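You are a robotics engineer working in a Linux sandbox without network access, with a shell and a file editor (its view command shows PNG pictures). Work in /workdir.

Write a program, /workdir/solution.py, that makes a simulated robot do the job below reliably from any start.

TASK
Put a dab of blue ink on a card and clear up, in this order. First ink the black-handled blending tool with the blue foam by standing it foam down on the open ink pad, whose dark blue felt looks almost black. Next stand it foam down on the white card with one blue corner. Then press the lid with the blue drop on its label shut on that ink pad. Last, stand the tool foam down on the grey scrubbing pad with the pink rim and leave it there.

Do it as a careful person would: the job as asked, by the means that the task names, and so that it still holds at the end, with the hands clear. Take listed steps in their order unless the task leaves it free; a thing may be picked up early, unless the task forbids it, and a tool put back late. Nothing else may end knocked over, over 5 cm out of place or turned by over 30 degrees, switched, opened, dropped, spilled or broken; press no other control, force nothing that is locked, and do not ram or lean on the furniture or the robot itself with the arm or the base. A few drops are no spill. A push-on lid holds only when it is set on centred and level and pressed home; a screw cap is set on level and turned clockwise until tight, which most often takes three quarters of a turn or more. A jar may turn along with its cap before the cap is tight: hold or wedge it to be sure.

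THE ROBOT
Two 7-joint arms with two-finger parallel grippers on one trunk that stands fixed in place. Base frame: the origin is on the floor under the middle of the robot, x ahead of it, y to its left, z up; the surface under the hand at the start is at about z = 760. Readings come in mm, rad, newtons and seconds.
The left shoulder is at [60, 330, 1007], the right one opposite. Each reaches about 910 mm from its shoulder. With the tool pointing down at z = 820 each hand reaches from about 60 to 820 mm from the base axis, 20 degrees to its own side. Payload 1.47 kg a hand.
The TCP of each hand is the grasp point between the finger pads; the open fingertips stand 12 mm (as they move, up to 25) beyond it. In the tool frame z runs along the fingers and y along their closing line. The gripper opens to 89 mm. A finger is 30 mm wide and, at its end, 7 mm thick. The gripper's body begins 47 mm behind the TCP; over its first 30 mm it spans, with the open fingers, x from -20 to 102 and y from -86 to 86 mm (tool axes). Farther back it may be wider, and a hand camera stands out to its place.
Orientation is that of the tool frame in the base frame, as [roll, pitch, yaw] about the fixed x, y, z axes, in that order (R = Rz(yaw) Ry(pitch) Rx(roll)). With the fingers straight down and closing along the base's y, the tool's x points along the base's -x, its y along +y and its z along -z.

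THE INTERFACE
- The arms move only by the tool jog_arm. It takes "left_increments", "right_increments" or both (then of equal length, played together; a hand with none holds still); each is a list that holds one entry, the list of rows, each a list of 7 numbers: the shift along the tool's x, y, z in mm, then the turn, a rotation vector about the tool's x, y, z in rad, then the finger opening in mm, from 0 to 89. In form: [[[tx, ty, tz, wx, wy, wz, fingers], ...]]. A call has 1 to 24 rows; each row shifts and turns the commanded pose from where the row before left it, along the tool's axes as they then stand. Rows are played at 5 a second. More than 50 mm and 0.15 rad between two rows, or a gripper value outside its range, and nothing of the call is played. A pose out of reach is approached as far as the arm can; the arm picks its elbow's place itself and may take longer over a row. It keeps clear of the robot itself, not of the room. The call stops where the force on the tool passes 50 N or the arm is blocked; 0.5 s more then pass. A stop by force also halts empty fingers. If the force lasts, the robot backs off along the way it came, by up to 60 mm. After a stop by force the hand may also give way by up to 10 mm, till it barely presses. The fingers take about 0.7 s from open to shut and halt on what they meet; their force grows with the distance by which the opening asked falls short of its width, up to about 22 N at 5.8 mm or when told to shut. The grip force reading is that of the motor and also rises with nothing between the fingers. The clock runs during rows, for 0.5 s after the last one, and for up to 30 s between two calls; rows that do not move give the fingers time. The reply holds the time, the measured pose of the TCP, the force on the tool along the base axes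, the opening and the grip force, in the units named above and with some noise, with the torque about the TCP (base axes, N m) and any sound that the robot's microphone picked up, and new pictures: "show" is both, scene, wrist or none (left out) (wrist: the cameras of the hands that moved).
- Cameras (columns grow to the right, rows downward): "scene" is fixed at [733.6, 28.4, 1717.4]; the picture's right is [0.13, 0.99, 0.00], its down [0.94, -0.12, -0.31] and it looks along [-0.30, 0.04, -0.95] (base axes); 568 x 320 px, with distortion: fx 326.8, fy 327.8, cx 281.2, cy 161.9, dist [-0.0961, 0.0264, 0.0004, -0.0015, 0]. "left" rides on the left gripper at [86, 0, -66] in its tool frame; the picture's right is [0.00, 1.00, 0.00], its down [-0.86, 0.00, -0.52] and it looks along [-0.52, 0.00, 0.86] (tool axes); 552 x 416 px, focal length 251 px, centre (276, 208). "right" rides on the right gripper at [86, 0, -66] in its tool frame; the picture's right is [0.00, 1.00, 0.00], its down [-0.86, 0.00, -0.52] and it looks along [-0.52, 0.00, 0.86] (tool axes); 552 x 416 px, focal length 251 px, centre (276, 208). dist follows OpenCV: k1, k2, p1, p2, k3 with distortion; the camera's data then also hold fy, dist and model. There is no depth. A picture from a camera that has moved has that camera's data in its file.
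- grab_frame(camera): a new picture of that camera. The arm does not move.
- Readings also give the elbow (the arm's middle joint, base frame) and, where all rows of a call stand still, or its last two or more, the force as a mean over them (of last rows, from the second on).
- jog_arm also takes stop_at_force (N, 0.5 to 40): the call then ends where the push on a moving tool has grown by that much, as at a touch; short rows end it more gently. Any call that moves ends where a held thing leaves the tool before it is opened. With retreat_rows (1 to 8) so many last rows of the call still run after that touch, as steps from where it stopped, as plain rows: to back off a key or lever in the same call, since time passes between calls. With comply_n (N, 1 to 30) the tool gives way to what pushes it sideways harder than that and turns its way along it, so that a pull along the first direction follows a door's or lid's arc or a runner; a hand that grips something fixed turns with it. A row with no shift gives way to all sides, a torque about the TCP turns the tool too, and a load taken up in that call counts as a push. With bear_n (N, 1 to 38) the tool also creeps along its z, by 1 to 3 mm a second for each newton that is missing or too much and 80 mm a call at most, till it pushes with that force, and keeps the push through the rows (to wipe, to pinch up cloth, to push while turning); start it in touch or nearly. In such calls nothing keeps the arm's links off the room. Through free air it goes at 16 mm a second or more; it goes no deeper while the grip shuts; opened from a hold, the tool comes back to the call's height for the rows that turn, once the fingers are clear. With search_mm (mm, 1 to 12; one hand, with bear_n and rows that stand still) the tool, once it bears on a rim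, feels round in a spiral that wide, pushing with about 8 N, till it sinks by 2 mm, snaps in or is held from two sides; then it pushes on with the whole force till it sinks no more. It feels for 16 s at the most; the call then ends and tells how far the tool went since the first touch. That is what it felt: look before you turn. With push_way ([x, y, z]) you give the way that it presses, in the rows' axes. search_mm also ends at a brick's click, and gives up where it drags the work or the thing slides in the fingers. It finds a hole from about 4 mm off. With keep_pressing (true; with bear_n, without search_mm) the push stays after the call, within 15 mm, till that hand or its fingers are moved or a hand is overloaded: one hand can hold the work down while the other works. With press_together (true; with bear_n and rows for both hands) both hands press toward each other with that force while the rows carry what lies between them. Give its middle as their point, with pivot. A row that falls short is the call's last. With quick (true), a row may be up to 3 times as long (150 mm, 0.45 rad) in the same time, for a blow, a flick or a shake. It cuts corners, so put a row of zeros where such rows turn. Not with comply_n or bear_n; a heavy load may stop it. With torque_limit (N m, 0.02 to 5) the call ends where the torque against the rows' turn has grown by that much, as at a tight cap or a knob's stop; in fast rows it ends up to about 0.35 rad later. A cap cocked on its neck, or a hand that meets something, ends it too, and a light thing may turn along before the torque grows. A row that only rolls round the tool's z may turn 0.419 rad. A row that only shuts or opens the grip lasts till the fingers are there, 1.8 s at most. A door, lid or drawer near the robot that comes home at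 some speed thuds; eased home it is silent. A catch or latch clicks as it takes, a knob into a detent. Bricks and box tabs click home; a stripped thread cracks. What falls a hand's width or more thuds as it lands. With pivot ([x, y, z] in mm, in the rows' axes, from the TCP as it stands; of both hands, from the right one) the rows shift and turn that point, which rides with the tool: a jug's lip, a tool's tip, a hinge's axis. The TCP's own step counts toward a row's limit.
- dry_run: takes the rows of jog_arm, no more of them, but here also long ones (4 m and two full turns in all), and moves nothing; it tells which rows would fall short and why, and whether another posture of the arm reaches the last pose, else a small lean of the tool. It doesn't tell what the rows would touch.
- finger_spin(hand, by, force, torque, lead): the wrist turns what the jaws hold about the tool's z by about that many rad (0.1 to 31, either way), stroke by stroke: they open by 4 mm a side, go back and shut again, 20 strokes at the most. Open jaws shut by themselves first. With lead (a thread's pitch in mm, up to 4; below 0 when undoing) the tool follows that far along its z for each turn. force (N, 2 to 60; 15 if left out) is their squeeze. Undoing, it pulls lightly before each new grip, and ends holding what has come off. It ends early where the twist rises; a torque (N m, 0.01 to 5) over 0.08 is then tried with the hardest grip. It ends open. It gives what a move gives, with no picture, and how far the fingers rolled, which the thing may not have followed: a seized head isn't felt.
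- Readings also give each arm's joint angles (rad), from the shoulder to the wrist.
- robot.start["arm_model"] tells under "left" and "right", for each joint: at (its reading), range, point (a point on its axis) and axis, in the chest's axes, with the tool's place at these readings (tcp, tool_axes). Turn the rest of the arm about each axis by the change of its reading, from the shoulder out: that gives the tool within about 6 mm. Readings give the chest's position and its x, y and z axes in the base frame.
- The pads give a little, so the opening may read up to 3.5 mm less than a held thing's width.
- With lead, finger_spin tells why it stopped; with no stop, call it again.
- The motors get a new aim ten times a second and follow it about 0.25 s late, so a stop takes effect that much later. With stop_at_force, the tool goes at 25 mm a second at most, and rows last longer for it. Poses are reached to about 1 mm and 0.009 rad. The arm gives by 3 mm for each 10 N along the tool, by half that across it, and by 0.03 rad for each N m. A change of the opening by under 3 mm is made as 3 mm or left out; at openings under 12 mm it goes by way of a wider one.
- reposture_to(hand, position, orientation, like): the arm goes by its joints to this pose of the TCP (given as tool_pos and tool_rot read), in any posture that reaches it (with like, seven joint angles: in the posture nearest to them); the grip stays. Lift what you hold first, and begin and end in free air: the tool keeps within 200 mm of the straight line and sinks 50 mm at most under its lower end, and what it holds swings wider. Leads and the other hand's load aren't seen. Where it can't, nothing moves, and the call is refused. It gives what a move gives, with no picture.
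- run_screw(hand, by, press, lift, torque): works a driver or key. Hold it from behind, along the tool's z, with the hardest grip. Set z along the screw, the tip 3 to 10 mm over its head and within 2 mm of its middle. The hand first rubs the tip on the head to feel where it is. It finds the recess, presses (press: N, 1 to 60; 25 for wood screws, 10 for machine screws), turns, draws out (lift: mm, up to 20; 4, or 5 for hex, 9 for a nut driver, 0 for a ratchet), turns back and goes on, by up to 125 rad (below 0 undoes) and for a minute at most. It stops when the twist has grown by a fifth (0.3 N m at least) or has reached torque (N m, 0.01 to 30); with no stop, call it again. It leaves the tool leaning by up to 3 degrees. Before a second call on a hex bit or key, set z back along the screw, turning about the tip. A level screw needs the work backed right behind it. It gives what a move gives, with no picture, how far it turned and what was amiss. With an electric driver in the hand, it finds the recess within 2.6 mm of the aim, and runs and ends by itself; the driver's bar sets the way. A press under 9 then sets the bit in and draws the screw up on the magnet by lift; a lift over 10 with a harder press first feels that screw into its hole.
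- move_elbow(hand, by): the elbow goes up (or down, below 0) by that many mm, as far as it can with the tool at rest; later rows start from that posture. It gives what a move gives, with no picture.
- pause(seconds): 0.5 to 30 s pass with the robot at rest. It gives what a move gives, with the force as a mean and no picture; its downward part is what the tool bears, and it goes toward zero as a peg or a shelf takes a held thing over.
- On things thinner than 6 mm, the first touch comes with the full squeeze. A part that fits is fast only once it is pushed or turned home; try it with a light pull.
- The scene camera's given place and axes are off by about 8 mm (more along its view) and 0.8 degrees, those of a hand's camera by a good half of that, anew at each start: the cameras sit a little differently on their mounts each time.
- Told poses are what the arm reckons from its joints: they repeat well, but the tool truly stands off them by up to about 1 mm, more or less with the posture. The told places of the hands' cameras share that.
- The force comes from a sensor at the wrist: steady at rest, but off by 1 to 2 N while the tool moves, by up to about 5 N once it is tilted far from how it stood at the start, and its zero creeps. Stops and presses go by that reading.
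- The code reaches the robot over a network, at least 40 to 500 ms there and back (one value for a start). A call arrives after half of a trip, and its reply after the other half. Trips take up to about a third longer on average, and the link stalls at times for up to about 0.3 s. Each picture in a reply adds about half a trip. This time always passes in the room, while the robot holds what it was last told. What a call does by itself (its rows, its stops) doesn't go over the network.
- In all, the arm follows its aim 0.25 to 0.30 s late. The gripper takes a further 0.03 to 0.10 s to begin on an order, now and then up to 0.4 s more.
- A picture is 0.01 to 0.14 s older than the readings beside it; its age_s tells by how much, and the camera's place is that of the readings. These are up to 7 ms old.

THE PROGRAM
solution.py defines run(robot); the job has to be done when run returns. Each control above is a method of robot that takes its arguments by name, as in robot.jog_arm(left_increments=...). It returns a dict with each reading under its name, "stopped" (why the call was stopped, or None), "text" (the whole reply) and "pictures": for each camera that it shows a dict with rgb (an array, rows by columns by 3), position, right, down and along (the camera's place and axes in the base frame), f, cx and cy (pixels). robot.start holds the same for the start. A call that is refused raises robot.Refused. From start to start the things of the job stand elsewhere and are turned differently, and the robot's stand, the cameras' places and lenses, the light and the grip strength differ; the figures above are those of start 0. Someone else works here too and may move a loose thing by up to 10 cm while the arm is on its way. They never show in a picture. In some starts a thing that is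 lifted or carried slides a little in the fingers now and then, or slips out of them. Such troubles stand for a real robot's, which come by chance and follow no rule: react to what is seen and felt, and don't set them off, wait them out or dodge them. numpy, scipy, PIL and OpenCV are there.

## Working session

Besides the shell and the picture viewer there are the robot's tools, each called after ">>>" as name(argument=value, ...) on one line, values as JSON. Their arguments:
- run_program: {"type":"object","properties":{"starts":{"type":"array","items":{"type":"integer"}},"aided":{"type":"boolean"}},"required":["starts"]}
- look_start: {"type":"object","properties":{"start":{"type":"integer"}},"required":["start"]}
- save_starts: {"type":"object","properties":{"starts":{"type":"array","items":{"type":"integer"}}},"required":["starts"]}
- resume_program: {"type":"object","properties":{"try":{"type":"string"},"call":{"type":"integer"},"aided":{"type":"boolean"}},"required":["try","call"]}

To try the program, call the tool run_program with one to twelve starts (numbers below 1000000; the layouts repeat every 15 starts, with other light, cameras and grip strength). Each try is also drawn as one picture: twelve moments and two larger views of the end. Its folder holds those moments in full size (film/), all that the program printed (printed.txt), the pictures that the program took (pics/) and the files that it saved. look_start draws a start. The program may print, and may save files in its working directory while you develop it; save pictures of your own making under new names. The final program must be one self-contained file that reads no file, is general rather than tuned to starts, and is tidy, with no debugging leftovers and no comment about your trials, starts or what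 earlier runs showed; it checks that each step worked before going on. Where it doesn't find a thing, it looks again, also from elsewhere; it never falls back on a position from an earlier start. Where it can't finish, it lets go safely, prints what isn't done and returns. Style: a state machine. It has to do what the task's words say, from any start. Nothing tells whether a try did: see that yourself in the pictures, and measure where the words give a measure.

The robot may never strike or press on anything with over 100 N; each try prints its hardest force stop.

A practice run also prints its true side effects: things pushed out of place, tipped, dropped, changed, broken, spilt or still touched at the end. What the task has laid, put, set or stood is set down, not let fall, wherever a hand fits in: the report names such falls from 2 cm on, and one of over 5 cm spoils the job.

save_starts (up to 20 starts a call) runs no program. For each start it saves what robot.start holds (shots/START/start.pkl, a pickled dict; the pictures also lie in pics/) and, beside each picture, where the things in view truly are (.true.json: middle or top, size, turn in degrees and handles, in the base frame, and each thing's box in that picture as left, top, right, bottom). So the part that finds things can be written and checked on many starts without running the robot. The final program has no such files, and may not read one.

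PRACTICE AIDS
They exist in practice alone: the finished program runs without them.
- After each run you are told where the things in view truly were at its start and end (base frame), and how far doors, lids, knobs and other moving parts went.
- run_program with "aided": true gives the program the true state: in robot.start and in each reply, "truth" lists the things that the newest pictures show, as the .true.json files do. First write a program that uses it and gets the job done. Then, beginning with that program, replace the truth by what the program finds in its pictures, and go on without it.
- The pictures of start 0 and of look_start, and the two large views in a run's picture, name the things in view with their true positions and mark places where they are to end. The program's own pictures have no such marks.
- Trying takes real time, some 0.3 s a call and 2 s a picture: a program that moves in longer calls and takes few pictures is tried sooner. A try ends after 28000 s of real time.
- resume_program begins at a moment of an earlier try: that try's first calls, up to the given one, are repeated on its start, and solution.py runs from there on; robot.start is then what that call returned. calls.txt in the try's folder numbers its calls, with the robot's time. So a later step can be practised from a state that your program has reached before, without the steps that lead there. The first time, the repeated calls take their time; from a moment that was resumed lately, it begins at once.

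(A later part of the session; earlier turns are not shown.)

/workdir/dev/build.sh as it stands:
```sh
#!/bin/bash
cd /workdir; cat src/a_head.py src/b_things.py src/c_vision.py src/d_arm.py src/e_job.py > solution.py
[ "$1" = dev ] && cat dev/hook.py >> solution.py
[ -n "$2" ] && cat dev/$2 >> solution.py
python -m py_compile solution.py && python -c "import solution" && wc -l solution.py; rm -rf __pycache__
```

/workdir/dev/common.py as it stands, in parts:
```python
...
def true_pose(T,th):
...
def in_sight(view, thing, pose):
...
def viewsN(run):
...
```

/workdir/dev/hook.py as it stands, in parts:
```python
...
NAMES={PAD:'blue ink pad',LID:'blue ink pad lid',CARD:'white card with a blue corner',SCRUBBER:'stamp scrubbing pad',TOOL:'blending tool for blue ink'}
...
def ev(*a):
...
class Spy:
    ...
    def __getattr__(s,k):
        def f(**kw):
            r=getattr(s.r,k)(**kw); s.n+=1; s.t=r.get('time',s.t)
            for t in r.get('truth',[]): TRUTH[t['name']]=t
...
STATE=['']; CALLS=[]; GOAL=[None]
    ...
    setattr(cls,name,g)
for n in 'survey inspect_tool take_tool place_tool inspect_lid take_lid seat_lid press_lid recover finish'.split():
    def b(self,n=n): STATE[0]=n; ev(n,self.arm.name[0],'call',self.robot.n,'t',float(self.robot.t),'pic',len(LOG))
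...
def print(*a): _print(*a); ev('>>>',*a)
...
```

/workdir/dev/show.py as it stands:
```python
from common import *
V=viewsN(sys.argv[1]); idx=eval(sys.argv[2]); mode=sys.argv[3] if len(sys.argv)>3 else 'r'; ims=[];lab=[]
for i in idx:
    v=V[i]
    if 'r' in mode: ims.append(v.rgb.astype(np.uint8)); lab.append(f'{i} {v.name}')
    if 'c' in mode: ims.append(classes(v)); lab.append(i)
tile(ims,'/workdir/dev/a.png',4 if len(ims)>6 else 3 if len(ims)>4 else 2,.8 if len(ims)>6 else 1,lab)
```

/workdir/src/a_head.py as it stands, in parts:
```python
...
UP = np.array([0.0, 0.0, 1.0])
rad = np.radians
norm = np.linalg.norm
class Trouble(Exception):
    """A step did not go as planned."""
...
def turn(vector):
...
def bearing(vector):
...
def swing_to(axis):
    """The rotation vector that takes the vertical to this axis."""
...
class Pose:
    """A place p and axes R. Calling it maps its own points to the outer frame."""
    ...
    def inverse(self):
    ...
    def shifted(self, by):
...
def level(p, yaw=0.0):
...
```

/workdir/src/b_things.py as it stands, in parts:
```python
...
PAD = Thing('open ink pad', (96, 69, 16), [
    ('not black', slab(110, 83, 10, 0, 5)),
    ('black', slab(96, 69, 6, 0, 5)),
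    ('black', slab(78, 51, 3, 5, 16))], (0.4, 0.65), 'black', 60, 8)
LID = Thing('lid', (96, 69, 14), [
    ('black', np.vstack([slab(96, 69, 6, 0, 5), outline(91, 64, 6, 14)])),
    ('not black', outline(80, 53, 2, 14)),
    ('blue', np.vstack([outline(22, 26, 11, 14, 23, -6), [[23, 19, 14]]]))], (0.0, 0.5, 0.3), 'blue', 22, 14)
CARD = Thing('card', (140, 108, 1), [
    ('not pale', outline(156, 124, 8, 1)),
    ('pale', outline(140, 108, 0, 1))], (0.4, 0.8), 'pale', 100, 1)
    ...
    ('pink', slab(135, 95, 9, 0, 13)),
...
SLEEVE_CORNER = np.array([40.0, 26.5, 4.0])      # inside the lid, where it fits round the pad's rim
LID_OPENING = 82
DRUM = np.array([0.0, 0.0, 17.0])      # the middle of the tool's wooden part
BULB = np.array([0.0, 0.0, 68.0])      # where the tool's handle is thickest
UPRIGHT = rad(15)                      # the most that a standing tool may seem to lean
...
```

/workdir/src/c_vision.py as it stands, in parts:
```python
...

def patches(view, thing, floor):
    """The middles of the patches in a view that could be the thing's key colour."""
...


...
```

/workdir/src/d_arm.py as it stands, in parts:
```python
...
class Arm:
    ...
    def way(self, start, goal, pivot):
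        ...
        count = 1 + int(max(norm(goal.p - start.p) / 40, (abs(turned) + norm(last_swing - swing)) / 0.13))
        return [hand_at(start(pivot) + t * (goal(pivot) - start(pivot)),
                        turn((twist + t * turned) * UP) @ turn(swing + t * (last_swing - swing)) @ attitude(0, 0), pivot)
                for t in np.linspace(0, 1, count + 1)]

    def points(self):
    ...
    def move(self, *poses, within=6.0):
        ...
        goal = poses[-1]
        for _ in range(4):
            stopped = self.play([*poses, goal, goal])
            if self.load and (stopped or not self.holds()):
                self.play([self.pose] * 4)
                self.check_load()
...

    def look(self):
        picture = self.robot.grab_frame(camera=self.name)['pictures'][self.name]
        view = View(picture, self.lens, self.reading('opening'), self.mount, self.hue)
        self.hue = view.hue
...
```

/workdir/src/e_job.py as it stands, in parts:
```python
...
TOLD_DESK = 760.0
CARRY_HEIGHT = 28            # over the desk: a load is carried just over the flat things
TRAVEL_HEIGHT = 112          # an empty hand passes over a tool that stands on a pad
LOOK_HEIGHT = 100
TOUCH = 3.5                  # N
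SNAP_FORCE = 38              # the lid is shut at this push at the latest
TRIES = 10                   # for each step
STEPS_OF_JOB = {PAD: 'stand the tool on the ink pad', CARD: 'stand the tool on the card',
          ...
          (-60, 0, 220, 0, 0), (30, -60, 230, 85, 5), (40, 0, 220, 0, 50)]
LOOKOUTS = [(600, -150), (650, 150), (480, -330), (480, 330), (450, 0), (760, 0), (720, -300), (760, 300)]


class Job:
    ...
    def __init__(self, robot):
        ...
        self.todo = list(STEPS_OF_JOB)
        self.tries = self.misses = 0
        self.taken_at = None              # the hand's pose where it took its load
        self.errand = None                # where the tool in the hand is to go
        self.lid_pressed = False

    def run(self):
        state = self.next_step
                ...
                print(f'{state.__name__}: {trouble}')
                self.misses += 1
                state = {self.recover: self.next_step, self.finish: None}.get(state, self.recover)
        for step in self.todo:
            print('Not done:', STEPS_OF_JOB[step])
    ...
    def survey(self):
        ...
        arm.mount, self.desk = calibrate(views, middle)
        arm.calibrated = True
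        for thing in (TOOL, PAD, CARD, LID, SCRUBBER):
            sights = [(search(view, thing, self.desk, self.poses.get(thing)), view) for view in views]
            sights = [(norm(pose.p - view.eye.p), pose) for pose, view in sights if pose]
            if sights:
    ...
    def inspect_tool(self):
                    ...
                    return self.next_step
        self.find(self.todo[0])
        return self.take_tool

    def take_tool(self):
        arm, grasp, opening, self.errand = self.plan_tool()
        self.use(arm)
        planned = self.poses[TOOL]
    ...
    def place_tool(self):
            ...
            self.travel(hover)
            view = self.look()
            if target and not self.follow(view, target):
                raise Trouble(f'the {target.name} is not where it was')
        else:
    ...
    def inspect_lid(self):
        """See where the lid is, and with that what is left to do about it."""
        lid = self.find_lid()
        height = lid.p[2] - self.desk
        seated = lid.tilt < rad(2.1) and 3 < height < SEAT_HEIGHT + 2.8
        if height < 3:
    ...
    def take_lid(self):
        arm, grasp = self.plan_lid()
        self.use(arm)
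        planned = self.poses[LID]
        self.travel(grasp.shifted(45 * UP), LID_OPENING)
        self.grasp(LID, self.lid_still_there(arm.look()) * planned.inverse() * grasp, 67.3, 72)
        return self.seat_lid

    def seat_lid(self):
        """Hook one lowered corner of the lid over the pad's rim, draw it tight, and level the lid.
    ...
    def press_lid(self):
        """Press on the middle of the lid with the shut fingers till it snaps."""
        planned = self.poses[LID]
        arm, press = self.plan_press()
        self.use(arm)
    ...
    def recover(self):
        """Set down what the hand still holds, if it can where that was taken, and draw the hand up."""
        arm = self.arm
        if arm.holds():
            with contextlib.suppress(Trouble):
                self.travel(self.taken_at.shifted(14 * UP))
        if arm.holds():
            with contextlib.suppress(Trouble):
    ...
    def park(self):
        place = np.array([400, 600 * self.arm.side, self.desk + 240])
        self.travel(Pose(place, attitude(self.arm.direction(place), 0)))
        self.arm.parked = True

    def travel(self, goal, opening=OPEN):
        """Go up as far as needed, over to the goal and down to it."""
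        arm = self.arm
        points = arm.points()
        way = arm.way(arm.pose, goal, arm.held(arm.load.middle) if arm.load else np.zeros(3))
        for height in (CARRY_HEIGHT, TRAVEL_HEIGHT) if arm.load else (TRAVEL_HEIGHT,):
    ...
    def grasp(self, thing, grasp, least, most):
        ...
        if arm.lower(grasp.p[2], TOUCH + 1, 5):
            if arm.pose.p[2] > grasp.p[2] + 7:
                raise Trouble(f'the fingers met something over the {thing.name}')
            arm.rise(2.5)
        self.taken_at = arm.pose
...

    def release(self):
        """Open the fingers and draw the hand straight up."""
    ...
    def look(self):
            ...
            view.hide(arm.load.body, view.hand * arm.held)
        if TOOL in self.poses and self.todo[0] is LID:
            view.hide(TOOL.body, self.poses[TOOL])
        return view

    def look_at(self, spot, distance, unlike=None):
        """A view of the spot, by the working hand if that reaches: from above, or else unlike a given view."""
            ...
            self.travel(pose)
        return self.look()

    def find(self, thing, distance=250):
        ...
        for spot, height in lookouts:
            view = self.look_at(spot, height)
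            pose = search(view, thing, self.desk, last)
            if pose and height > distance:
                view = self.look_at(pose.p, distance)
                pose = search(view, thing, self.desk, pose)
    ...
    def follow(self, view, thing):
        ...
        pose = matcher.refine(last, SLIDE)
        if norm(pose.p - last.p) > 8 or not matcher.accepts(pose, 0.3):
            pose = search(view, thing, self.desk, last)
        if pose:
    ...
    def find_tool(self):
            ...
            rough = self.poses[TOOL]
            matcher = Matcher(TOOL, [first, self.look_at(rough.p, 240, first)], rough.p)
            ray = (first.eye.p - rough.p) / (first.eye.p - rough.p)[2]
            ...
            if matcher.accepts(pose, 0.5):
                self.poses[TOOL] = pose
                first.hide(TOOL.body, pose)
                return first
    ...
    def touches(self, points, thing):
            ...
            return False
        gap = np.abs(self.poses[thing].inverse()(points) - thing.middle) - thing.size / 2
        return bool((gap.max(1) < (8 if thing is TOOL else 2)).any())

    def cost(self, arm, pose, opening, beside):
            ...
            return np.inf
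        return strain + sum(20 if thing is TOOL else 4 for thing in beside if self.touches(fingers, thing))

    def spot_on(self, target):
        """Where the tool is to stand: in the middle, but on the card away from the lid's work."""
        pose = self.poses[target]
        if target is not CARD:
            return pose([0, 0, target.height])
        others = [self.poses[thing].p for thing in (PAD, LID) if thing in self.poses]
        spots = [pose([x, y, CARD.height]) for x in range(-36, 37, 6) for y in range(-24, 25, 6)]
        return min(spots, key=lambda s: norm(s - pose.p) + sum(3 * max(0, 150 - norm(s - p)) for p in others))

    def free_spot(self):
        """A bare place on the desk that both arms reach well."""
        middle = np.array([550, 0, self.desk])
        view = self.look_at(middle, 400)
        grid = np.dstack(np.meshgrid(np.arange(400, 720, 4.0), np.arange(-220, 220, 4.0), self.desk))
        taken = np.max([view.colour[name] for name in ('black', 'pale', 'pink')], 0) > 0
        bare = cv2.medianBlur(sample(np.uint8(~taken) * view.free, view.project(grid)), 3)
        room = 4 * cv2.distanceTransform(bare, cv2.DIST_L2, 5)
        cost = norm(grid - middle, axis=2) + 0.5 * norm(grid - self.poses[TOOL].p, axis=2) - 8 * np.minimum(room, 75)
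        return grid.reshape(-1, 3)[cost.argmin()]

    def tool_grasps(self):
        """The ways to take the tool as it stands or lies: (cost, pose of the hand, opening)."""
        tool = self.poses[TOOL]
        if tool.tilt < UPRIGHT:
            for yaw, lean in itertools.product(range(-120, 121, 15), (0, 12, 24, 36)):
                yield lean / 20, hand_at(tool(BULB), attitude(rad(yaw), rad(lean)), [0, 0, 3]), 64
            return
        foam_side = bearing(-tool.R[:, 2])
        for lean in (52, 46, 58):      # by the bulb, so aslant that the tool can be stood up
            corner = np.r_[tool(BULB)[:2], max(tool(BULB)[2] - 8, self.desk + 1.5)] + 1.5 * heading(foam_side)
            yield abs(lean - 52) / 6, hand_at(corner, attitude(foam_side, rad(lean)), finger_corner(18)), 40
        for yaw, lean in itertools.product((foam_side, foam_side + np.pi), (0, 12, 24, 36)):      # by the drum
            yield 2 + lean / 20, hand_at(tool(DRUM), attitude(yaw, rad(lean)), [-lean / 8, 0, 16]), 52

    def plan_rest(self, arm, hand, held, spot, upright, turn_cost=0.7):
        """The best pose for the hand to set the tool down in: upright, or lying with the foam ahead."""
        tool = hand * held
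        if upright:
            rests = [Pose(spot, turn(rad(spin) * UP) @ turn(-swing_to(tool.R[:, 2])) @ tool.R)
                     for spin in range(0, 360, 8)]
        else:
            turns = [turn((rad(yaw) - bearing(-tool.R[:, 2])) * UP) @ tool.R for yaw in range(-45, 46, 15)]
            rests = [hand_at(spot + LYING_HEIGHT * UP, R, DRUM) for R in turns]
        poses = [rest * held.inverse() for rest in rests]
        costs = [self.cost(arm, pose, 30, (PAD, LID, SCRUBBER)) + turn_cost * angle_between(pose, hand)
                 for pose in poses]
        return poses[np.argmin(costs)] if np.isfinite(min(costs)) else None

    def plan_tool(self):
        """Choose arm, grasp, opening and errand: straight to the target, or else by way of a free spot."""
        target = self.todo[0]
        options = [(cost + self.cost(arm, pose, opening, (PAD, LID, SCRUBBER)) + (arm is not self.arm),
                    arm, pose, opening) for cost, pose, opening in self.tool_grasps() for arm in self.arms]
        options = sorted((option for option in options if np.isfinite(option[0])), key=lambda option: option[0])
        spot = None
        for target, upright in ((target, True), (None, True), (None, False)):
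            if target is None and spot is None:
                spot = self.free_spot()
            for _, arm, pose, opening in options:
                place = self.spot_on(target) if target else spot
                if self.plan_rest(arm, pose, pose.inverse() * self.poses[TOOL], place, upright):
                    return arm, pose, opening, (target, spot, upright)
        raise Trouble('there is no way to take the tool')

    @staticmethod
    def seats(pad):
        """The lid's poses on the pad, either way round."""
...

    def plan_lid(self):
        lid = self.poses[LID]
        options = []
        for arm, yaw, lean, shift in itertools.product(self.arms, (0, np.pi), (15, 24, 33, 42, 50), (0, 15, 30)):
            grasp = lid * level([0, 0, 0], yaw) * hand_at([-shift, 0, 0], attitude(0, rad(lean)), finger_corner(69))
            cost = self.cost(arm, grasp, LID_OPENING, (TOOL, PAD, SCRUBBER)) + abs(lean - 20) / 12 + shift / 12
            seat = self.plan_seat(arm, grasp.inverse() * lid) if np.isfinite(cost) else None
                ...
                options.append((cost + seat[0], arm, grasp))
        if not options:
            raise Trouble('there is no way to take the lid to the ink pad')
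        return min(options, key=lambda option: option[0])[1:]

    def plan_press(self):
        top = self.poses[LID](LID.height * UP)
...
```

```bash
cd /workdir/dev && python show.py 017_start8 '[27,31]' rc && python - <<'E'
from common import *
V=viewsN('017_start8')
for i in (27,31):
    v=V[i]; v.hide(LID.body,v.hand*v.held); v.hide(TOOL.body,v.poses[TOOL])
    tp=true_pose(v.T,PAD); m=Matcher(PAD,[v],tp.p)
    print(i,'last',v.poses[PAD].p,np.degrees(v.poses[PAD].yaw),'true',tp.p,np.degrees(tp.yaw),m.agreement(tp),in_sight(v,PAD,tp))
    p=m.refine(v.poses[PAD],SLIDE); print(p.p,np.degrees(p.yaw),m.agreement(p),in_sight(v,PAD,p))
E
```

```text
27 last [695.47803717 100.80568631 760.        ] 48.7668413440193 true [696. 102. 760.] 49.00000000000001 [0.97040619 0.93236958] 0.7142857142857143
[695.23642425 100.30371246 760.        ] 49.44348583792276 [0.97825732 0.97921556] 0.7006802721088435
31 last [695.15090556 100.351161   760.        ] 49.213513137204025 true [683.  94. 760.] 43.99999999999999 [0.98526037 0.94369175] 0.6122448979591837
[682.56699039  93.33079685 760.        ] 43.60632040822375 [0.98629389 0.97549364] 0.5986394557823129
```

View /workdir/dev/a.png

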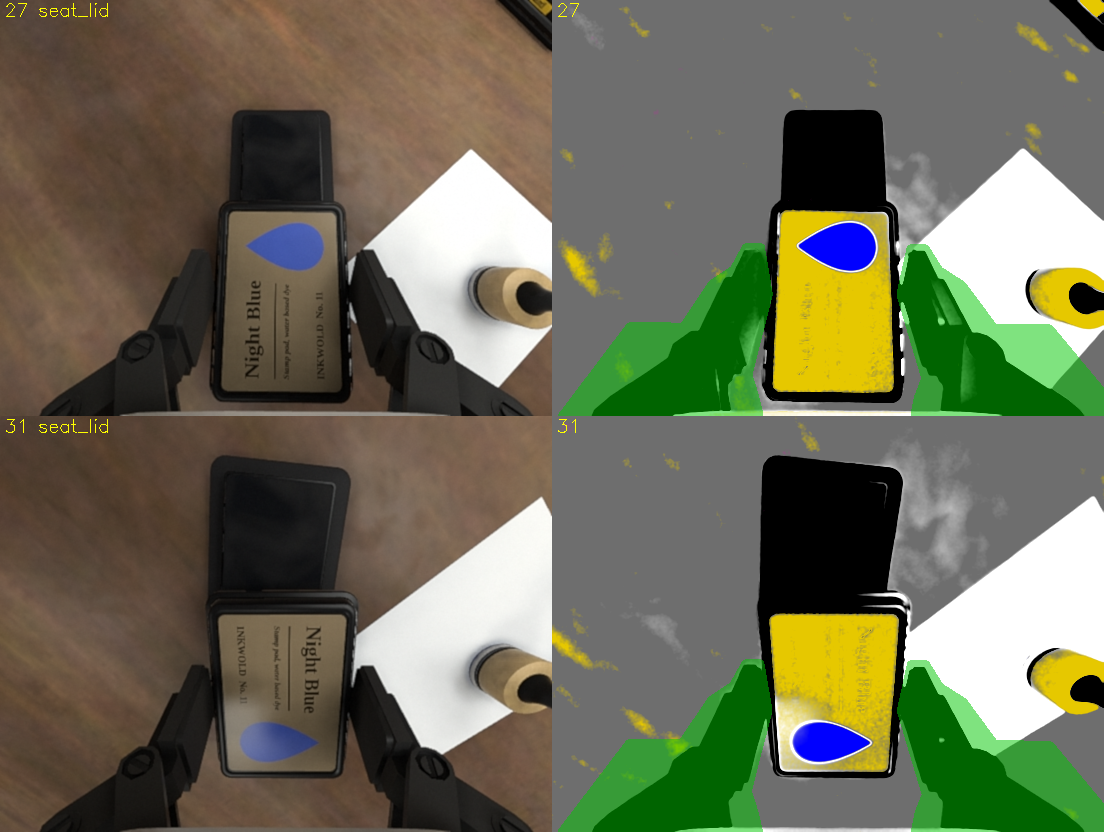

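```bash
cd /workdir && cp -r src dev/src_before_recovery && python - <<'E'
import re
def sub(path, old, new, count=1):
    s=open(path).read()
    assert s.count(old)==count, (path, old, s.count(old))
    open(path,'w').write(s.replace(old,new))
A='src/d_arm.py'; J='src/e_job.py'; V='src/c_vision.py'; B='src/b_things.py'

sub(A,'''        return [hand_at(start(pivot) + t * (goal(pivot) - start(pivot)),
                        turn((twist + t * turned) * UP) @ turn(swing + t * (last_swing - swing)) @ attitude(0, 0), pivot)
                for t in np.linspace(0, 1, count + 1)]
''','''        poses = []
        for t in np.linspace(0, 1, count + 1):
            R = turn((twist + t * turned) * UP) @ turn(swing + t * (last_swing - swing)) @ attitude(0, 0)
            poses.append(hand_at(start(pivot) + t * (goal(pivot) - start(pivot)), R, pivot))
        return poses

    def is_cramped(self):
        """Is this a posture from which reaching out may wind a joint to its stop?"""
        joints = np.array(self.reading('joint angles'))
        return joints[1] < 0.05 or np.abs(joints[[0, 2, 4]]).max() > 2.1

    def unwind(self, place):
        """Go by the joints to this place, ending with the elbow up and ahead of the shoulder."""
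        direction = self.direction(place)
        angles = Rotation.from_matrix(attitude(direction, 0)).as_euler('xyz')
        self.parked = False
        self.reply = self.robot.reposture_to(hand=self.name, position=place.tolist(), orientation=angles.tolist(),
                                             like=[-self.side * float(direction), 0.4, 0, 1.6, 0, 1.2, 0])
        if self.reply['stopped']:
            raise Trouble(f'the {self.name} arm was stopped: {self.reply["stopped"]}')
''')

sub(B,"LID_OPENING = 82\n","LID_OPENING = 82\nSKIRT_GRIP = 67.3                      # at a smaller opening the fingers hold the lid by its upper step\n")

sub(J,"CARRY_HEIGHT = 28 ","CARRY_HEIGHT = 33 ")
sub(J,"LOOK_HEIGHT = 100\n","LOOK_HEIGHT = 100            # and stays this high to look\nPARK_HEIGHT = 235\n")
sub(J,"TRIES = 10 ","TRIES = 14 ")
sub(J,"""        self.tries = self.misses = 0
""","""        self.bare = np.zeros(DESK_GRID.shape[:2], bool)
        self.blocked = []                 # where the fingers met something on their way down
        self.tries = self.misses = 0
        self.tool_in_doubt = False
""")
sub(J,"""(760, 0), (720, -300), (760, 300)]
""","""(760, 0), (720, -300), (760, 300)]
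DESK_GRID = np.dstack(np.meshgrid(np.arange(400, 800, 4.0), np.arange(-300, 300, 4.0), TOLD_DESK))
""")
sub(J,"""                self.misses += 1
                state = {""","""                self.misses += 1
                self.tool_in_doubt = True
                state = {""")
sub(J,"""        arm.calibrated = True
""","""        arm.calibrated = True
        for view in views:
            self.bare |= bare_desk(view, DESK_GRID)
""")
sub(V,'''def patches(view, thing, floor):''','''def bare_desk(view, grid):
    """At which of these places does the view show nothing but the desk?"""
    bare = np.max([view.colour[name] for name in ('black', 'pale', 'pink')], 0) < 0
    return cv2.medianBlur(sample(np.uint8(bare) * view.free, view.project(grid)), 3) > 0


def patches(view, thing, floor):''')

# take_tool and friends
sub(J,"""        self.find(self.todo[0])
        return self.take_tool

    def take_tool(self):
        arm, grasp, opening, self.errand = self.plan_tool()
""","""        self.find(self.todo[0])
        return self.take_tool

    def take_tool(self):
        arm, grasp, opening, self.errand = self.plan_tool()
""")
sub(J,'''        lid = self.find_lid()
        height = lid.p[2] - self.desk
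''','''        if self.tool_in_doubt:
            self.find_tool()
        lid = self.find_lid()
        height = lid.p[2] - self.desk
''')
sub(J,'''        arm, grasp = self.plan_lid()
        self.use(arm)
        planned = self.poses[LID]
        self.travel(grasp.shifted(45 * UP), LID_OPENING)
        self.grasp(LID, self.lid_still_there(arm.look()) * planned.inverse() * grasp, 67.3, 72)
''','''        plan = self.plan_lid()
        if plan is None:
            return self.make_room
        arm, grasp = plan
        self.use(arm)
        planned = self.poses[LID]
        self.travel(grasp.shifted(45 * UP), LID_OPENING)
        self.grasp(LID, self.lid_still_there(arm.look()) * planned.inverse() * grasp, 59, 74)
''')
sub(J,'''    def seat_lid(self):''','''    def make_room(self):
        """The tool stands in the way of the lid's work: see to it that it is moved."""
        self.find(CARD)
        self.find_tool()
        return self.take_tool

    def seat_lid(self):''')
sub(J,'''        self.look()
        arm.move(hooked(corner, 1.7, 13, 1), within=0.6)
''','''        self.look(PAD)
        arm.move(hooked(corner, 1.7, 13, 1), within=0.6)
        self.check_lid_grip()
''')
sub(J,'''        """Press on the middle of the lid with the shut fingers till it snaps."""
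        planned = self.poses[LID]
''','''        """Press on the middle of the lid with the shut fingers till it snaps."""
        planned = self.poses[LID]
''')
sub(J,'''        """Set down what the hand still holds, if it can where that was taken, and draw the hand up."""
        arm = self.arm
        if arm.holds():
            with contextlib.suppress(Trouble):
                self.travel(self.taken_at.shifted(14 * UP))
''','''        """Set down what the hand still holds: the tool where it was taken, the lid on a bare place."""
        arm = self.arm
        if arm.holds():
            rest = self.taken_at
            if arm.load is LID:
                rest = self.plan_rest(arm, arm.pose, arm.held, self.free_spot(arm.pose.p), True, 3) or rest
            with contextlib.suppress(Trouble):
                self.travel(rest.shifted(20 * UP))
''')
sub(J,'''        place = np.array([400, 600 * self.arm.side, self.desk + 240])
        self.travel(Pose(place, attitude(self.arm.direction(place), 0)))
        self.arm.parked = True

    def travel(self, goal, opening=OPEN):
        """Go up as far as needed, over to the goal and down to it."""
        arm = self.arm
        points = arm.points()
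''','''        place = np.array([400, 600 * self.arm.side, self.desk + PARK_HEIGHT])
        self.cross(Pose(place, attitude(self.arm.direction(place), 0)), OPEN)
        self.arm.parked = True

    def travel(self, goal, opening=OPEN):
        """Go to the goal; an empty arm that is cramped first takes a better posture, high up."""
        arm = self.arm
        if not arm.load and arm.is_cramped():
            if arm.pose.p[2] < self.desk + PARK_HEIGHT - 10:
                arm.rise(self.desk + PARK_HEIGHT - arm.pose.p[2])
            with contextlib.suppress(self.robot.Refused):
                arm.unwind(np.array([630, 230 * arm.side, self.desk + PARK_HEIGHT]))
        self.cross(goal, opening)

    def cross(self, goal, opening):
        """Go up as far as needed, over to the goal and down to it."""
        arm = self.arm
        points = arm.points()
''')
sub(J,'''            if arm.pose.p[2] > grasp.p[2] + 7:
                raise''','''            if arm.pose.p[2] > grasp.p[2] + 7:
                self.blocked.append(grasp.p)
                raise''')
sub(J,'''    def release(self):''','''    def check_lid_grip(self):
        if self.arm.reading('opening') < SKIRT_GRIP:
            raise Trouble('the lid sits badly in the fingers')

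    def release(self):''')
sub(J,'''    def look(self):
        """A view of the working hand; a load is measured anew in it, and then left out."""
''','''    def look(self, thing):
        """A view in which to see the thing. A load is measured anew in it; it and the tool are left out."""
''')
sub(J,"        if TOOL in self.poses and self.todo[0] is LID:\n","        if TOOL in self.poses and thing is not TOOL:\n")
sub(J,"    def look_at(self, spot, distance, unlike=None):","    def look_at(self, thing, spot, distance, unlike=None):")
sub(J,"        return self.look()\n","        return self.look(thing)\n")
sub(J,"            view = self.look()\n            if target and","            view = self.look(target)\n            if target and")
sub(J,"self.look_at(spot, height)","self.look_at(thing, spot, height)")
sub(J,"self.look_at(pose.p, distance)","self.look_at(thing, pose.p, distance)")
sub(J,"self.look_at(rough.p, 240, first)","self.look_at(TOOL, rough.p, 240, first)")
sub(J,'''        if norm(pose.p - last.p) > 8 or not matcher.accepts(pose, 0.3):
''','''        shift = norm(pose.p - last.p)
        if shift > 25 or not matcher.accepts(pose, 0.3 if shift < 8 else 0.45):
''')
sub(J,'''                self.poses[TOOL] = pose
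                first.hide''','''                self.poses[TOOL], self.tool_in_doubt = pose, False
                first.hide''')
sub(J,'''        for _ in range(4):
            before = self.poses[PAD]
''','''        for _ in range(4):
            self.check_lid_grip()
            before = self.poses[PAD]
''')
sub(J,'''            view = self.look()
            if not self.follow(view, PAD):''','''            self.check_lid_grip()
            view = self.look(PAD)
            if not self.follow(view, PAD):''')
sub(J,'''        gap = np.abs(self.poses[thing].inverse()(points) - thing.middle) - thing.size / 2
        return bool((gap.max(1) < (8 if thing is TOOL else 2)).any())
''','''        own = self.poses[thing].inverse()(points) - thing.middle
        if thing is TOOL:      # its handle is slim, and it is kept well clear of
            radius = np.where(own[:, 2] < -5, 24, 18)
            return bool(((norm(own[:, :2], axis=1) < radius) & (np.abs(own[:, 2]) < TOOL.height / 2 + 8)).any())
        return bool((np.abs(own) < thing.size / 2 + 2).all(1).any())
''')
sub(J,'''        return strain + sum(20 if thing is TOOL else 4 for thing in beside if self.touches(fingers, thing))
''','''        if TOOL in beside and self.touches(fingers, TOOL):
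            return np.inf
        return (strain + 4 * sum(self.touches(fingers, thing) for thing in beside)
                + 5 * sum(norm(pose.p - place) < 10 for place in self.blocked))
''')
s=open(J).read()
a=s.index("    def spot_on(self, target):"); b=s.index("    def tool_grasps(self):")
s=s[:a]+'''    def spot_on(self, target):
        """Where the tool is to stand: in the middle, but on the card a little away from the lid's work."""
        pose = self.poses[target]
        if target is not CARD:
            return pose([0, 0, target.height])
        others = [self.poses[thing].p for thing in (PAD, LID) if thing in self.poses]
        spots = [pose([x, y, CARD.height]) for x in range(-12, 13, 4) for y in range(-12, 13, 4)]
        return min(spots, key=lambda s: norm(s - pose.p) + sum(3 * max(0, 160 - norm(s - p)) for p in others))

    def free_spot(self, near):
        """A roomy place on the bare desk that both arms reach well, not far from near."""
        points = DESK_GRID.reshape(-1, 3) + (self.desk - TOLD_DESK) * UP
        room = 4 * cv2.distanceTransform(np.uint8(self.bare), cv2.DIST_L2, 5).ravel()
        for thing, pose in self.poses.items():
            beyond = np.abs(pose.inverse()(points) - thing.middle) - thing.size / 2
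            room = np.minimum(room, norm(np.maximum(beyond, 0), axis=1))
        cost = norm(points - [570, 0, self.desk], axis=1) + 0.5 * norm(points - near, axis=1) - 8 * np.minimum(room, 80)
        return points[cost.argmin()]

    def spots_aside(self):
        """Where the tool would leave room for the lid's work: on the card if possible."""
        tool, lid = self.poses[TOOL], self.poses[LID]
        spots = [self.poses[CARD]([x, y, CARD.height]) for x in (-48, 0, 48) for y in (-32, 32)]
        spots.sort(key=lambda spot: -norm(spot - lid.p))
        found = []
        for spot in spots[:3] + [self.free_spot(2 * tool.p - lid.p)]:
            self.poses[TOOL] = level(spot)
            if self.plan_lid():
                found.append(spot)
        self.poses[TOOL] = tool
        return found

'''+s[b:]
a=s.index("    def plan_rest(self"); b=s.index("    @staticmethod\n    def seats")
s=s[:a]+'''    def plan_rest(self, arm, hand, held, spot, upright, turn_cost=0.7):
        """The best pose for the hand to set its load down in: upright, or the tool lying with the foam ahead."""
        load = hand * held
        if upright:
            rests = [Pose(spot, turn(rad(spin) * UP) @ turn(-swing_to(load.R[:, 2])) @ load.R)
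                     for spin in range(0, 360, 8)]
        else:
            turns = [turn((rad(yaw) - bearing(-load.R[:, 2])) * UP) @ load.R for yaw in range(-45, 46, 15)]
            rests = [hand_at(spot + LYING_HEIGHT * UP, R, DRUM) for R in turns]
        opening, beside = (OPEN, (PAD, TOOL, SCRUBBER)) if arm.load is LID else (40, (PAD, LID, SCRUBBER))
        poses = [rest * held.inverse() for rest in rests]
        costs = [self.cost(arm, pose, opening, beside) + turn_cost * angle_between(pose, hand) for pose in poses]
        return poses[np.argmin(costs)] if np.isfinite(min(costs)) else None

    def plan_tool(self):
        """Choose arm, grasp, opening and errand: straight to the tool's place, or else by way of a free spot."""
        tool, target = self.poses[TOOL], self.todo[0]
        if target is LID:
            errands = [(None, spot, True) for spot in self.spots_aside()]
        else:
            errands = [(target, self.spot_on(target), True)]
        if errands:
            errands += [(None, self.free_spot(tool.p), upright) for upright in (True, False)]
        options = [(cost + self.cost(arm, pose, opening, (PAD, LID, SCRUBBER)) + (arm is not self.arm),
                    arm, pose, opening) for cost, pose, opening in self.tool_grasps() for arm in self.arms]
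        options = sorted((option for option in options if np.isfinite(option[0])), key=lambda option: option[0])
        for errand, (_, arm, pose, opening) in itertools.product(errands, options):
            if self.plan_rest(arm, pose, pose.inverse() * tool, *errand[1:]):
                return arm, pose, opening, errand
        raise Trouble('there is no way to get the tool where it has to go')

'''+s[b:]
open(J,'w').write(s)
sub(J,'''        lid = self.poses[LID]
        options = []
        for arm, yaw, lean, shift in itertools.product(self.arms, (0, np.pi), (15, 24, 33, 42, 50), (0, 15, 30)):
''','''        """The arm and the grasp with which the lid can be taken and seated; or None."""
        lid = self.poses[LID]
        options = []
        for arm, yaw, lean, shift in itertools.product(self.arms, (0, np.pi), (15, 24, 33, 42, 50), (0, 15, 30, -15)):
''')
sub(J,"abs(lean - 20) / 12 + shift / 12","abs(lean - 20) / 12 + abs(shift) / 12")
sub(J,'''        if not options:
            raise Trouble('there is no way to take the lid to the ink pad')
        return min(options, key=lambda option: option[0])[1:]
''','''        return min(options, key=lambda option: option[0])[1:] if options else None
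''')
sub('dev/hook.py',"take_lid seat_lid","take_lid make_room seat_lid")
sub('dev/hook.py',"            heard=[","            if k=='reposture_to': CALLS.append(f\"{s.n} {STATE[0]} {kw['hand'][0]} REPOSTURE q {r[kw['hand']+'_joint angles']} t {s.t} {r['stopped']}\")\n            heard=[")
sub('dev/hook.py',"            r=getattr(s.r,k)(**kw); s.n+=1;","            try: r=getattr(s.r,k)(**kw)\n            except s.Refused as e: ev('   REFUSED',k,str(e)[:200]); raise\n            s.n+=1;")
E
dev/build.sh dev
cat > dev/mc.py <<'E'
import sys,pickle,time,json,glob
from common import *
exec(''.join(open(f'/workdir/src/{n}.py').read() for n in ('d_arm','e_job')))
class Fake:
    Refused=KeyError
    start=pickle.load(open('/workdir/shots/0/start.pkl','rb'))
def job_from(run,i=None):
    V=viewsN(run); j=Job(Fake); 
    for k in range(12): j.bare|=bare_desk(V[k],DESK_GRID)
    T=V[12 if i is None else i].T
    j.poses={t:true_pose(T,t) for t in NAMES}; return j
E
cd dev && python - <<'E'
from mc import *
for run in ('016_start4','017_start14'):
    V=viewsN(run); j=job_from(run); j.poses=V[len(V)-1].poses; j.todo=[LID,SCRUBBER]
    print({t.name:p.p.round() for t,p in j.poses.items()}, np.degrees(j.poses[LID].tilt))
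    t=time.time(); print('plan',j.plan_lid(),time.time()-t); print('aside',np.round(j.spots_aside()).tolist(),'free',j.free_spot(j.poses[LID].p))
    t=time.time()
    try: r=j.plan_tool(); print(r[0].name,r[1].p.round(),r[3],time.time()-t)
    except Trouble as e: print(e)
    cv2.imwrite(f'bare_{run}.png',cv2.resize(np.uint8(j.bare.T*255),None,fx=3,fy=3,interpolation=0))
cv2.imwrite('a.png',np.hstack([cv2.imread(f'bare_{r}.png') for r in ('016_start4','017_start14')]))
E
```

```text
1419 solution.py
{'open ink pad': array([690.,  42., 760.]), 'lid': array([712., -11., 770.]), 'card': array([740., -74., 760.]), 'scrubbing pad': array([ 655., -256.,  760.]), 'blending tool': array([746., -95., 761.])} 12.896640218477883
plan None 0.006682872772216797
aside [[787.0, -107.0, 761.0], [691.0, -106.0, 761.0], [560.0, -8.0, 760.0]] free [560.  -8. 760.]
right [746. -95. 832.] (None, array([ 787.28081779, -106.62015889,  761.        ]), True) 0.08124804496765137
{'open ink pad': array([662., 121., 760.]), 'lid': array([699.,  66., 770.]), 'card': array([690., -24., 760.]), 'scrubbing pad': array([ 526., -260.,  760.]), 'blending tool': array([690., -27., 760.])} 10.543356530238517
plan (<mc.Arm object at 0x7efce919c690>, <common.Pose object at 0x7efce90b7c50>) 0.010739803314208984
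aside [[642.0, -56.0, 761.0], [738.0, -55.0, 761.0], [690.0, -56.0, 761.0], [540.0, -12.0, 760.0]] free [540.   4. 760.]
right [689. -28. 831.] (None, array([641.83621541, -56.1110329 , 761.        ]), True) 0.2707352638244629
```

View /workdir/dev/a.png

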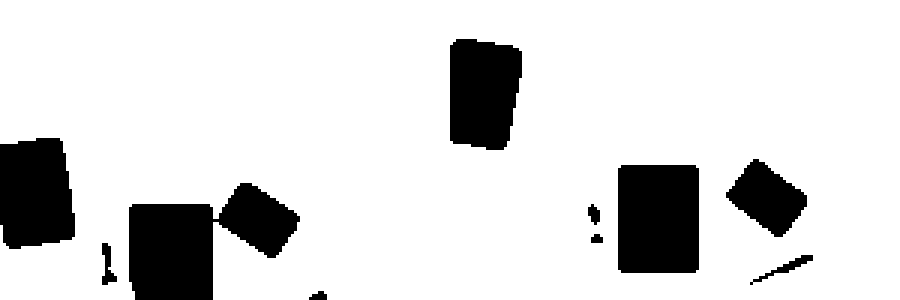

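```bash
cd /workdir/dev && cat > mc_lid.py <<'E'
from mc import *
from collections import Counter
from multiprocessing import Pool
RUNS=['012_start1','012_start2','016_start3','016_start4','016_start7','016_start10']+[f'017_start{s}' for s in (5,6,8,9,11,12,13,14)]
def one(run):
    rng=np.random.default_rng(1); j=job_from(run); j.todo=[LID,SCRUBBER]; C=Counter(); bad=[]
    j.poses[TOOL]=level(j.spot_on(CARD)); C['start ok']=int(j.plan_lid() is not None)
    home,pad=j.poses[LID],j.poses[PAD]
    for k in range(60):
        t=rng.uniform(0,1.3); p=home.p+t*(pad.p-home.p)+np.r_[rng.normal(0,35,2),0]
        if norm(p-j.poses[TOOL].p)<65 or p[0]>home.p[0]+15: continue
        yaw=rng.uniform(-np.pi,np.pi); lid=level(p,yaw)
        inside=lambda q: (np.abs(pad.inverse()(q)[...,:2])<[39,25.5]).all(-1)
        G=np.array([[x,y,0] for x in np.linspace(-48,48,9) for y in np.linspace(-34,34,7)])
        if inside(p): lid=lid.shifted(12*UP)
        elif inside(lid(G)).any():
            d=(pad.p-p)/norm(pad.p-p); lid=Pose(p+9*UP,turn(swing_to(UP-0.22*d))@lid.R)
        j.poses[LID]=lid
        if j.plan_lid(): C['direct']+=1; continue
        try: r=j.plan_tool(); C['card' if r[3][1][2]>760.5 else 'desk']+=1
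        except Trouble: C['NONE']+=1; bad.append((p[:2].round().tolist(),round(np.degrees(yaw)%180),round(np.degrees(lid.tilt))))
    return run,dict(C),bad[:5]
if __name__=='__main__':
    for r in Pool(4).map(one,RUNS): print(*r)
E
nproc; time python mc_lid.py
```

```text
2
012_start1 {'start ok': 1, 'direct': 56} []
012_start2 {'start ok': 1, 'direct': 58} []
016_start3 {'start ok': 1, 'direct': 60} []
016_start4 {'start ok': 1, 'direct': 55, 'NONE': 3, 'card': 2} [([799.0, 64.0], 94, 0), ([785.0, 59.0], 93, 0), ([831.0, 90.0], 105, 0)]
016_start7 {'start ok': 1, 'direct': 57, 'NONE': 1} [([794.0, 64.0], 94, 0)]
016_start10 {'start ok': 1, 'direct': 43, 'NONE': 11, 'card': 2} [([808.0, 66.0], 94, 12), ([778.0, 74.0], 53, 12), ([770.0, 66.0], 69, 12), ([811.0, 86.0], 62, 12), ([806.0, 96.0], 64, 12)]
017_start5 {'start ok': 1, 'direct': 58} []
017_start6 {'start ok': 1, 'direct': 58} []
017_start8 {'start ok': 1, 'direct': 52, 'NONE': 6, 'card': 2} [([800.0, 114.0], 94, 0), ([786.0, 131.0], 62, 12), ([787.0, 110.0], 93, 0), ([742.0, 154.0], 75, 12), ([833.0, 142.0], 105, 0)]
017_start9 {'start ok': 1, 'direct': 60} []
017_start11 {'start ok': 1, 'direct': 57, 'card': 1} []
017_start12 {'start ok': 1, 'direct': 60} []
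017_start13 {'start ok': 1, 'direct': 59, 'NONE': 1} [([778.0, 178.0], 69, 0)]
017_start14 {'start ok': 1, 'direct': 60} []
real	0m32.065s
user	0m58.856s
sys	0m1.552s
```

```bash
cd /workdir && python - <<'E'
J='src/e_job.py'
s=open(J).read()
a=s.index("    def plan_lid(self):"); b=s.index("    def plan_press(self):")
s=s[:a]+'''    def lid_grasps(self, rolls):
        """The ways to take the lid across its width, with the hand rolled by these angles: (cost, arm, pose)."""
        for yaw, lean, shift, roll in itertools.product((0, np.pi), (15, 24, 33, 42, 50), (0, 15, 30, -15), rad(rolls)):
            middle = Pose([-shift, 0, LID_OPENING / 2 * abs(roll)], turn([roll, 0, 0]))
            pose = self.poses[LID] * level([0, 0, 0], yaw) * middle * hand_at(
                np.zeros(3), attitude(0, rad(lean)), finger_corner(69))
            for arm in self.arms:
                cost = self.cost(arm, pose, LID_OPENING, (TOOL, PAD, SCRUBBER))
                if np.isfinite(cost):
                    yield cost + abs(lean - 20) / 12 + abs(shift) / 12 + 20 * abs(roll), arm, pose

    def plan_lid(self):
        """The arm and the grasp to seat the lid with, or else at least to move it to a better place; or None."""
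        options = []
        for cost, arm, pose in self.lid_grasps([0]):
            seat = self.plan_seat(arm, pose.inverse() * self.poses[LID])
            if seat:
                options.append((cost + seat[0], arm, pose))
        options = options or list(self.lid_grasps([0, -7, 7]))
        return min(options, key=lambda option: option[0])[1:] if options else None

'''+s[b:]
open(J,'w').write(s)
E
cd dev; sed -i 's/^RUNS=.*/RUNS=["016_start4","016_start7","016_start10","017_start8","017_start13"]/' mc_lid.py; python mc_lid.py
```

```text
016_start4 {'start ok': 1, 'direct': 60} []
016_start7 {'start ok': 1, 'direct': 58} []
016_start10 {'start ok': 1, 'direct': 52, 'NONE': 4} [([808.0, 66.0], 94, 12), ([811.0, 86.0], 62, 12), ([806.0, 96.0], 64, 12), ([817.0, 96.0], 81, 12)]
017_start8 {'start ok': 1, 'direct': 59, 'card': 1} []
017_start13 {'start ok': 1, 'direct': 60} []
```

```bash
cd /workdir && python - <<'E'
def sub(path, old, new, count=1):
    s=open(path).read()
    assert s.count(old)==count, (path, old, s.count(old))
    open(path,'w').write(s.replace(old,new))
J='src/e_job.py'
sub(J,"""        options = options or list(self.lid_grasps([0, -7, 7]))
""","""        if not options and not self.lid_laid_aside:
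            options = list(self.lid_grasps([0, -7, 7]))
""")
sub(J,"        self.lid_pressed = False\n\n    def run","        self.lid_pressed = self.lid_laid_aside = False\n\n    def run")
sub(J,"""True, 3) or rest
""","""True, 3) or rest
                self.lid_laid_aside = True
""")
sub(J,"""grasp, 59, 74)
""","""grasp, 59, 74)
        self.lid_laid_aside = False
""")
E
cd dev && cat > mc_tool.py <<'E'
from mc import *
from collections import Counter
from multiprocessing import Pool
RUNS=['012_start1','016_start3','016_start4','016_start10']+[f'017_start{s}' for s in (6,8,9,13)]
def one(run):
    rng=np.random.default_rng(1); j=job_from(run); C=Counter(); bad=[]
    P=dict(j.poses)
    for k in range(45):
        a,b=[(TOOL,PAD),(PAD,CARD),(CARD,SCRUBBER)][k%3]; j.todo=[b]
        j.poses=dict(P)
        if b is SCRUBBER: j.poses[LID]=P[PAD].shifted(5*UP)
        p=P[a].p+rng.uniform(0.2,1.1)*(P[b].p-P[a].p)+np.r_[rng.normal(0,30,2),0]; p[2]=760
        yaw=rng.uniform(-np.pi,np.pi)
        tool=level(p,yaw)*Pose([0,0,LYING_HEIGHT],turn([0,LYING_TILT,0]))*Pose(-DRUM)
        on=lambda q:[t for t in (PAD,LID,SCRUBBER) if (np.abs(j.poses[t].inverse()(q)[:2])<t.size[:2]/2+4).all()]
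        d,u=on(tool(DRUM)),on(tool(BULB))
        if d and u: tool=tool.shifted(d[0].height*UP)
        elif d or u:
            dz=(d or u)[0].height; ang=np.arcsin(dz/51)*(1 if d else -1)
            tool=level(p,yaw)*Pose([0,0,LYING_HEIGHT+dz*bool(d)],turn([0,LYING_TILT+ang,0]))*Pose(-DRUM)
        j.poses[TOOL]=tool
        try:
            r=j.plan_tool(); kind={40:'bulb',52:'drum'}[r[2]]+('-direct' if r[3][0] else '-stand' if r[3][2] else '-lay')
            if any(j.touches(r[1](hand_points(r[2])[0]),t) for t in (PAD,LID,SCRUBBER)): kind+='!'
            C[kind]+=1
        except Trouble: C['NONE']+=1; bad.append((p[:2].round().tolist(),round(np.degrees(bearing(-tool.R[:,2]))),round(np.degrees(tool.tilt))))
    return run,dict(C),bad[:5]
if __name__=='__main__':
    for r in Pool(2).map(one,RUNS): print(*r)
E
time python mc_tool.py
```

```text
012_start1 {'bulb-direct!': 11, 'drum-lay!': 4, 'drum-lay': 13, 'bulb-direct': 17} []
016_start3 {'bulb-direct!': 11, 'drum-lay': 18, 'bulb-direct': 14, 'drum-lay!': 2} []
016_start4 {'bulb-direct!': 13, 'drum-lay': 15, 'bulb-direct': 12, 'drum-lay!': 5} []
016_start10 {'bulb-direct!': 12, 'drum-lay!': 4, 'drum-lay': 16, 'bulb-direct': 12, 'NONE': 1} [([770.0, -84.0], 93, 99)]
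017_start6 {'bulb-direct!': 10, 'drum-lay': 17, 'bulb-direct': 16, 'drum-lay!': 2} []
017_start8 {'bulb-direct!': 11, 'drum-lay': 17, 'bulb-direct': 14, 'drum-lay!': 3} []
017_start9 {'bulb-direct!': 14, 'drum-lay': 14, 'bulb-direct': 15, 'drum-lay!': 2} []
017_start13 {'bulb-direct!': 13, 'drum-lay': 16, 'drum-lay!': 4, 'bulb-direct': 12} []
real	0m11.088s
user	0m20.979s
sys	0m0.718s
```

```bash
cd /workdir && dev/build.sh dev
```

```text
1431 solution.py
```

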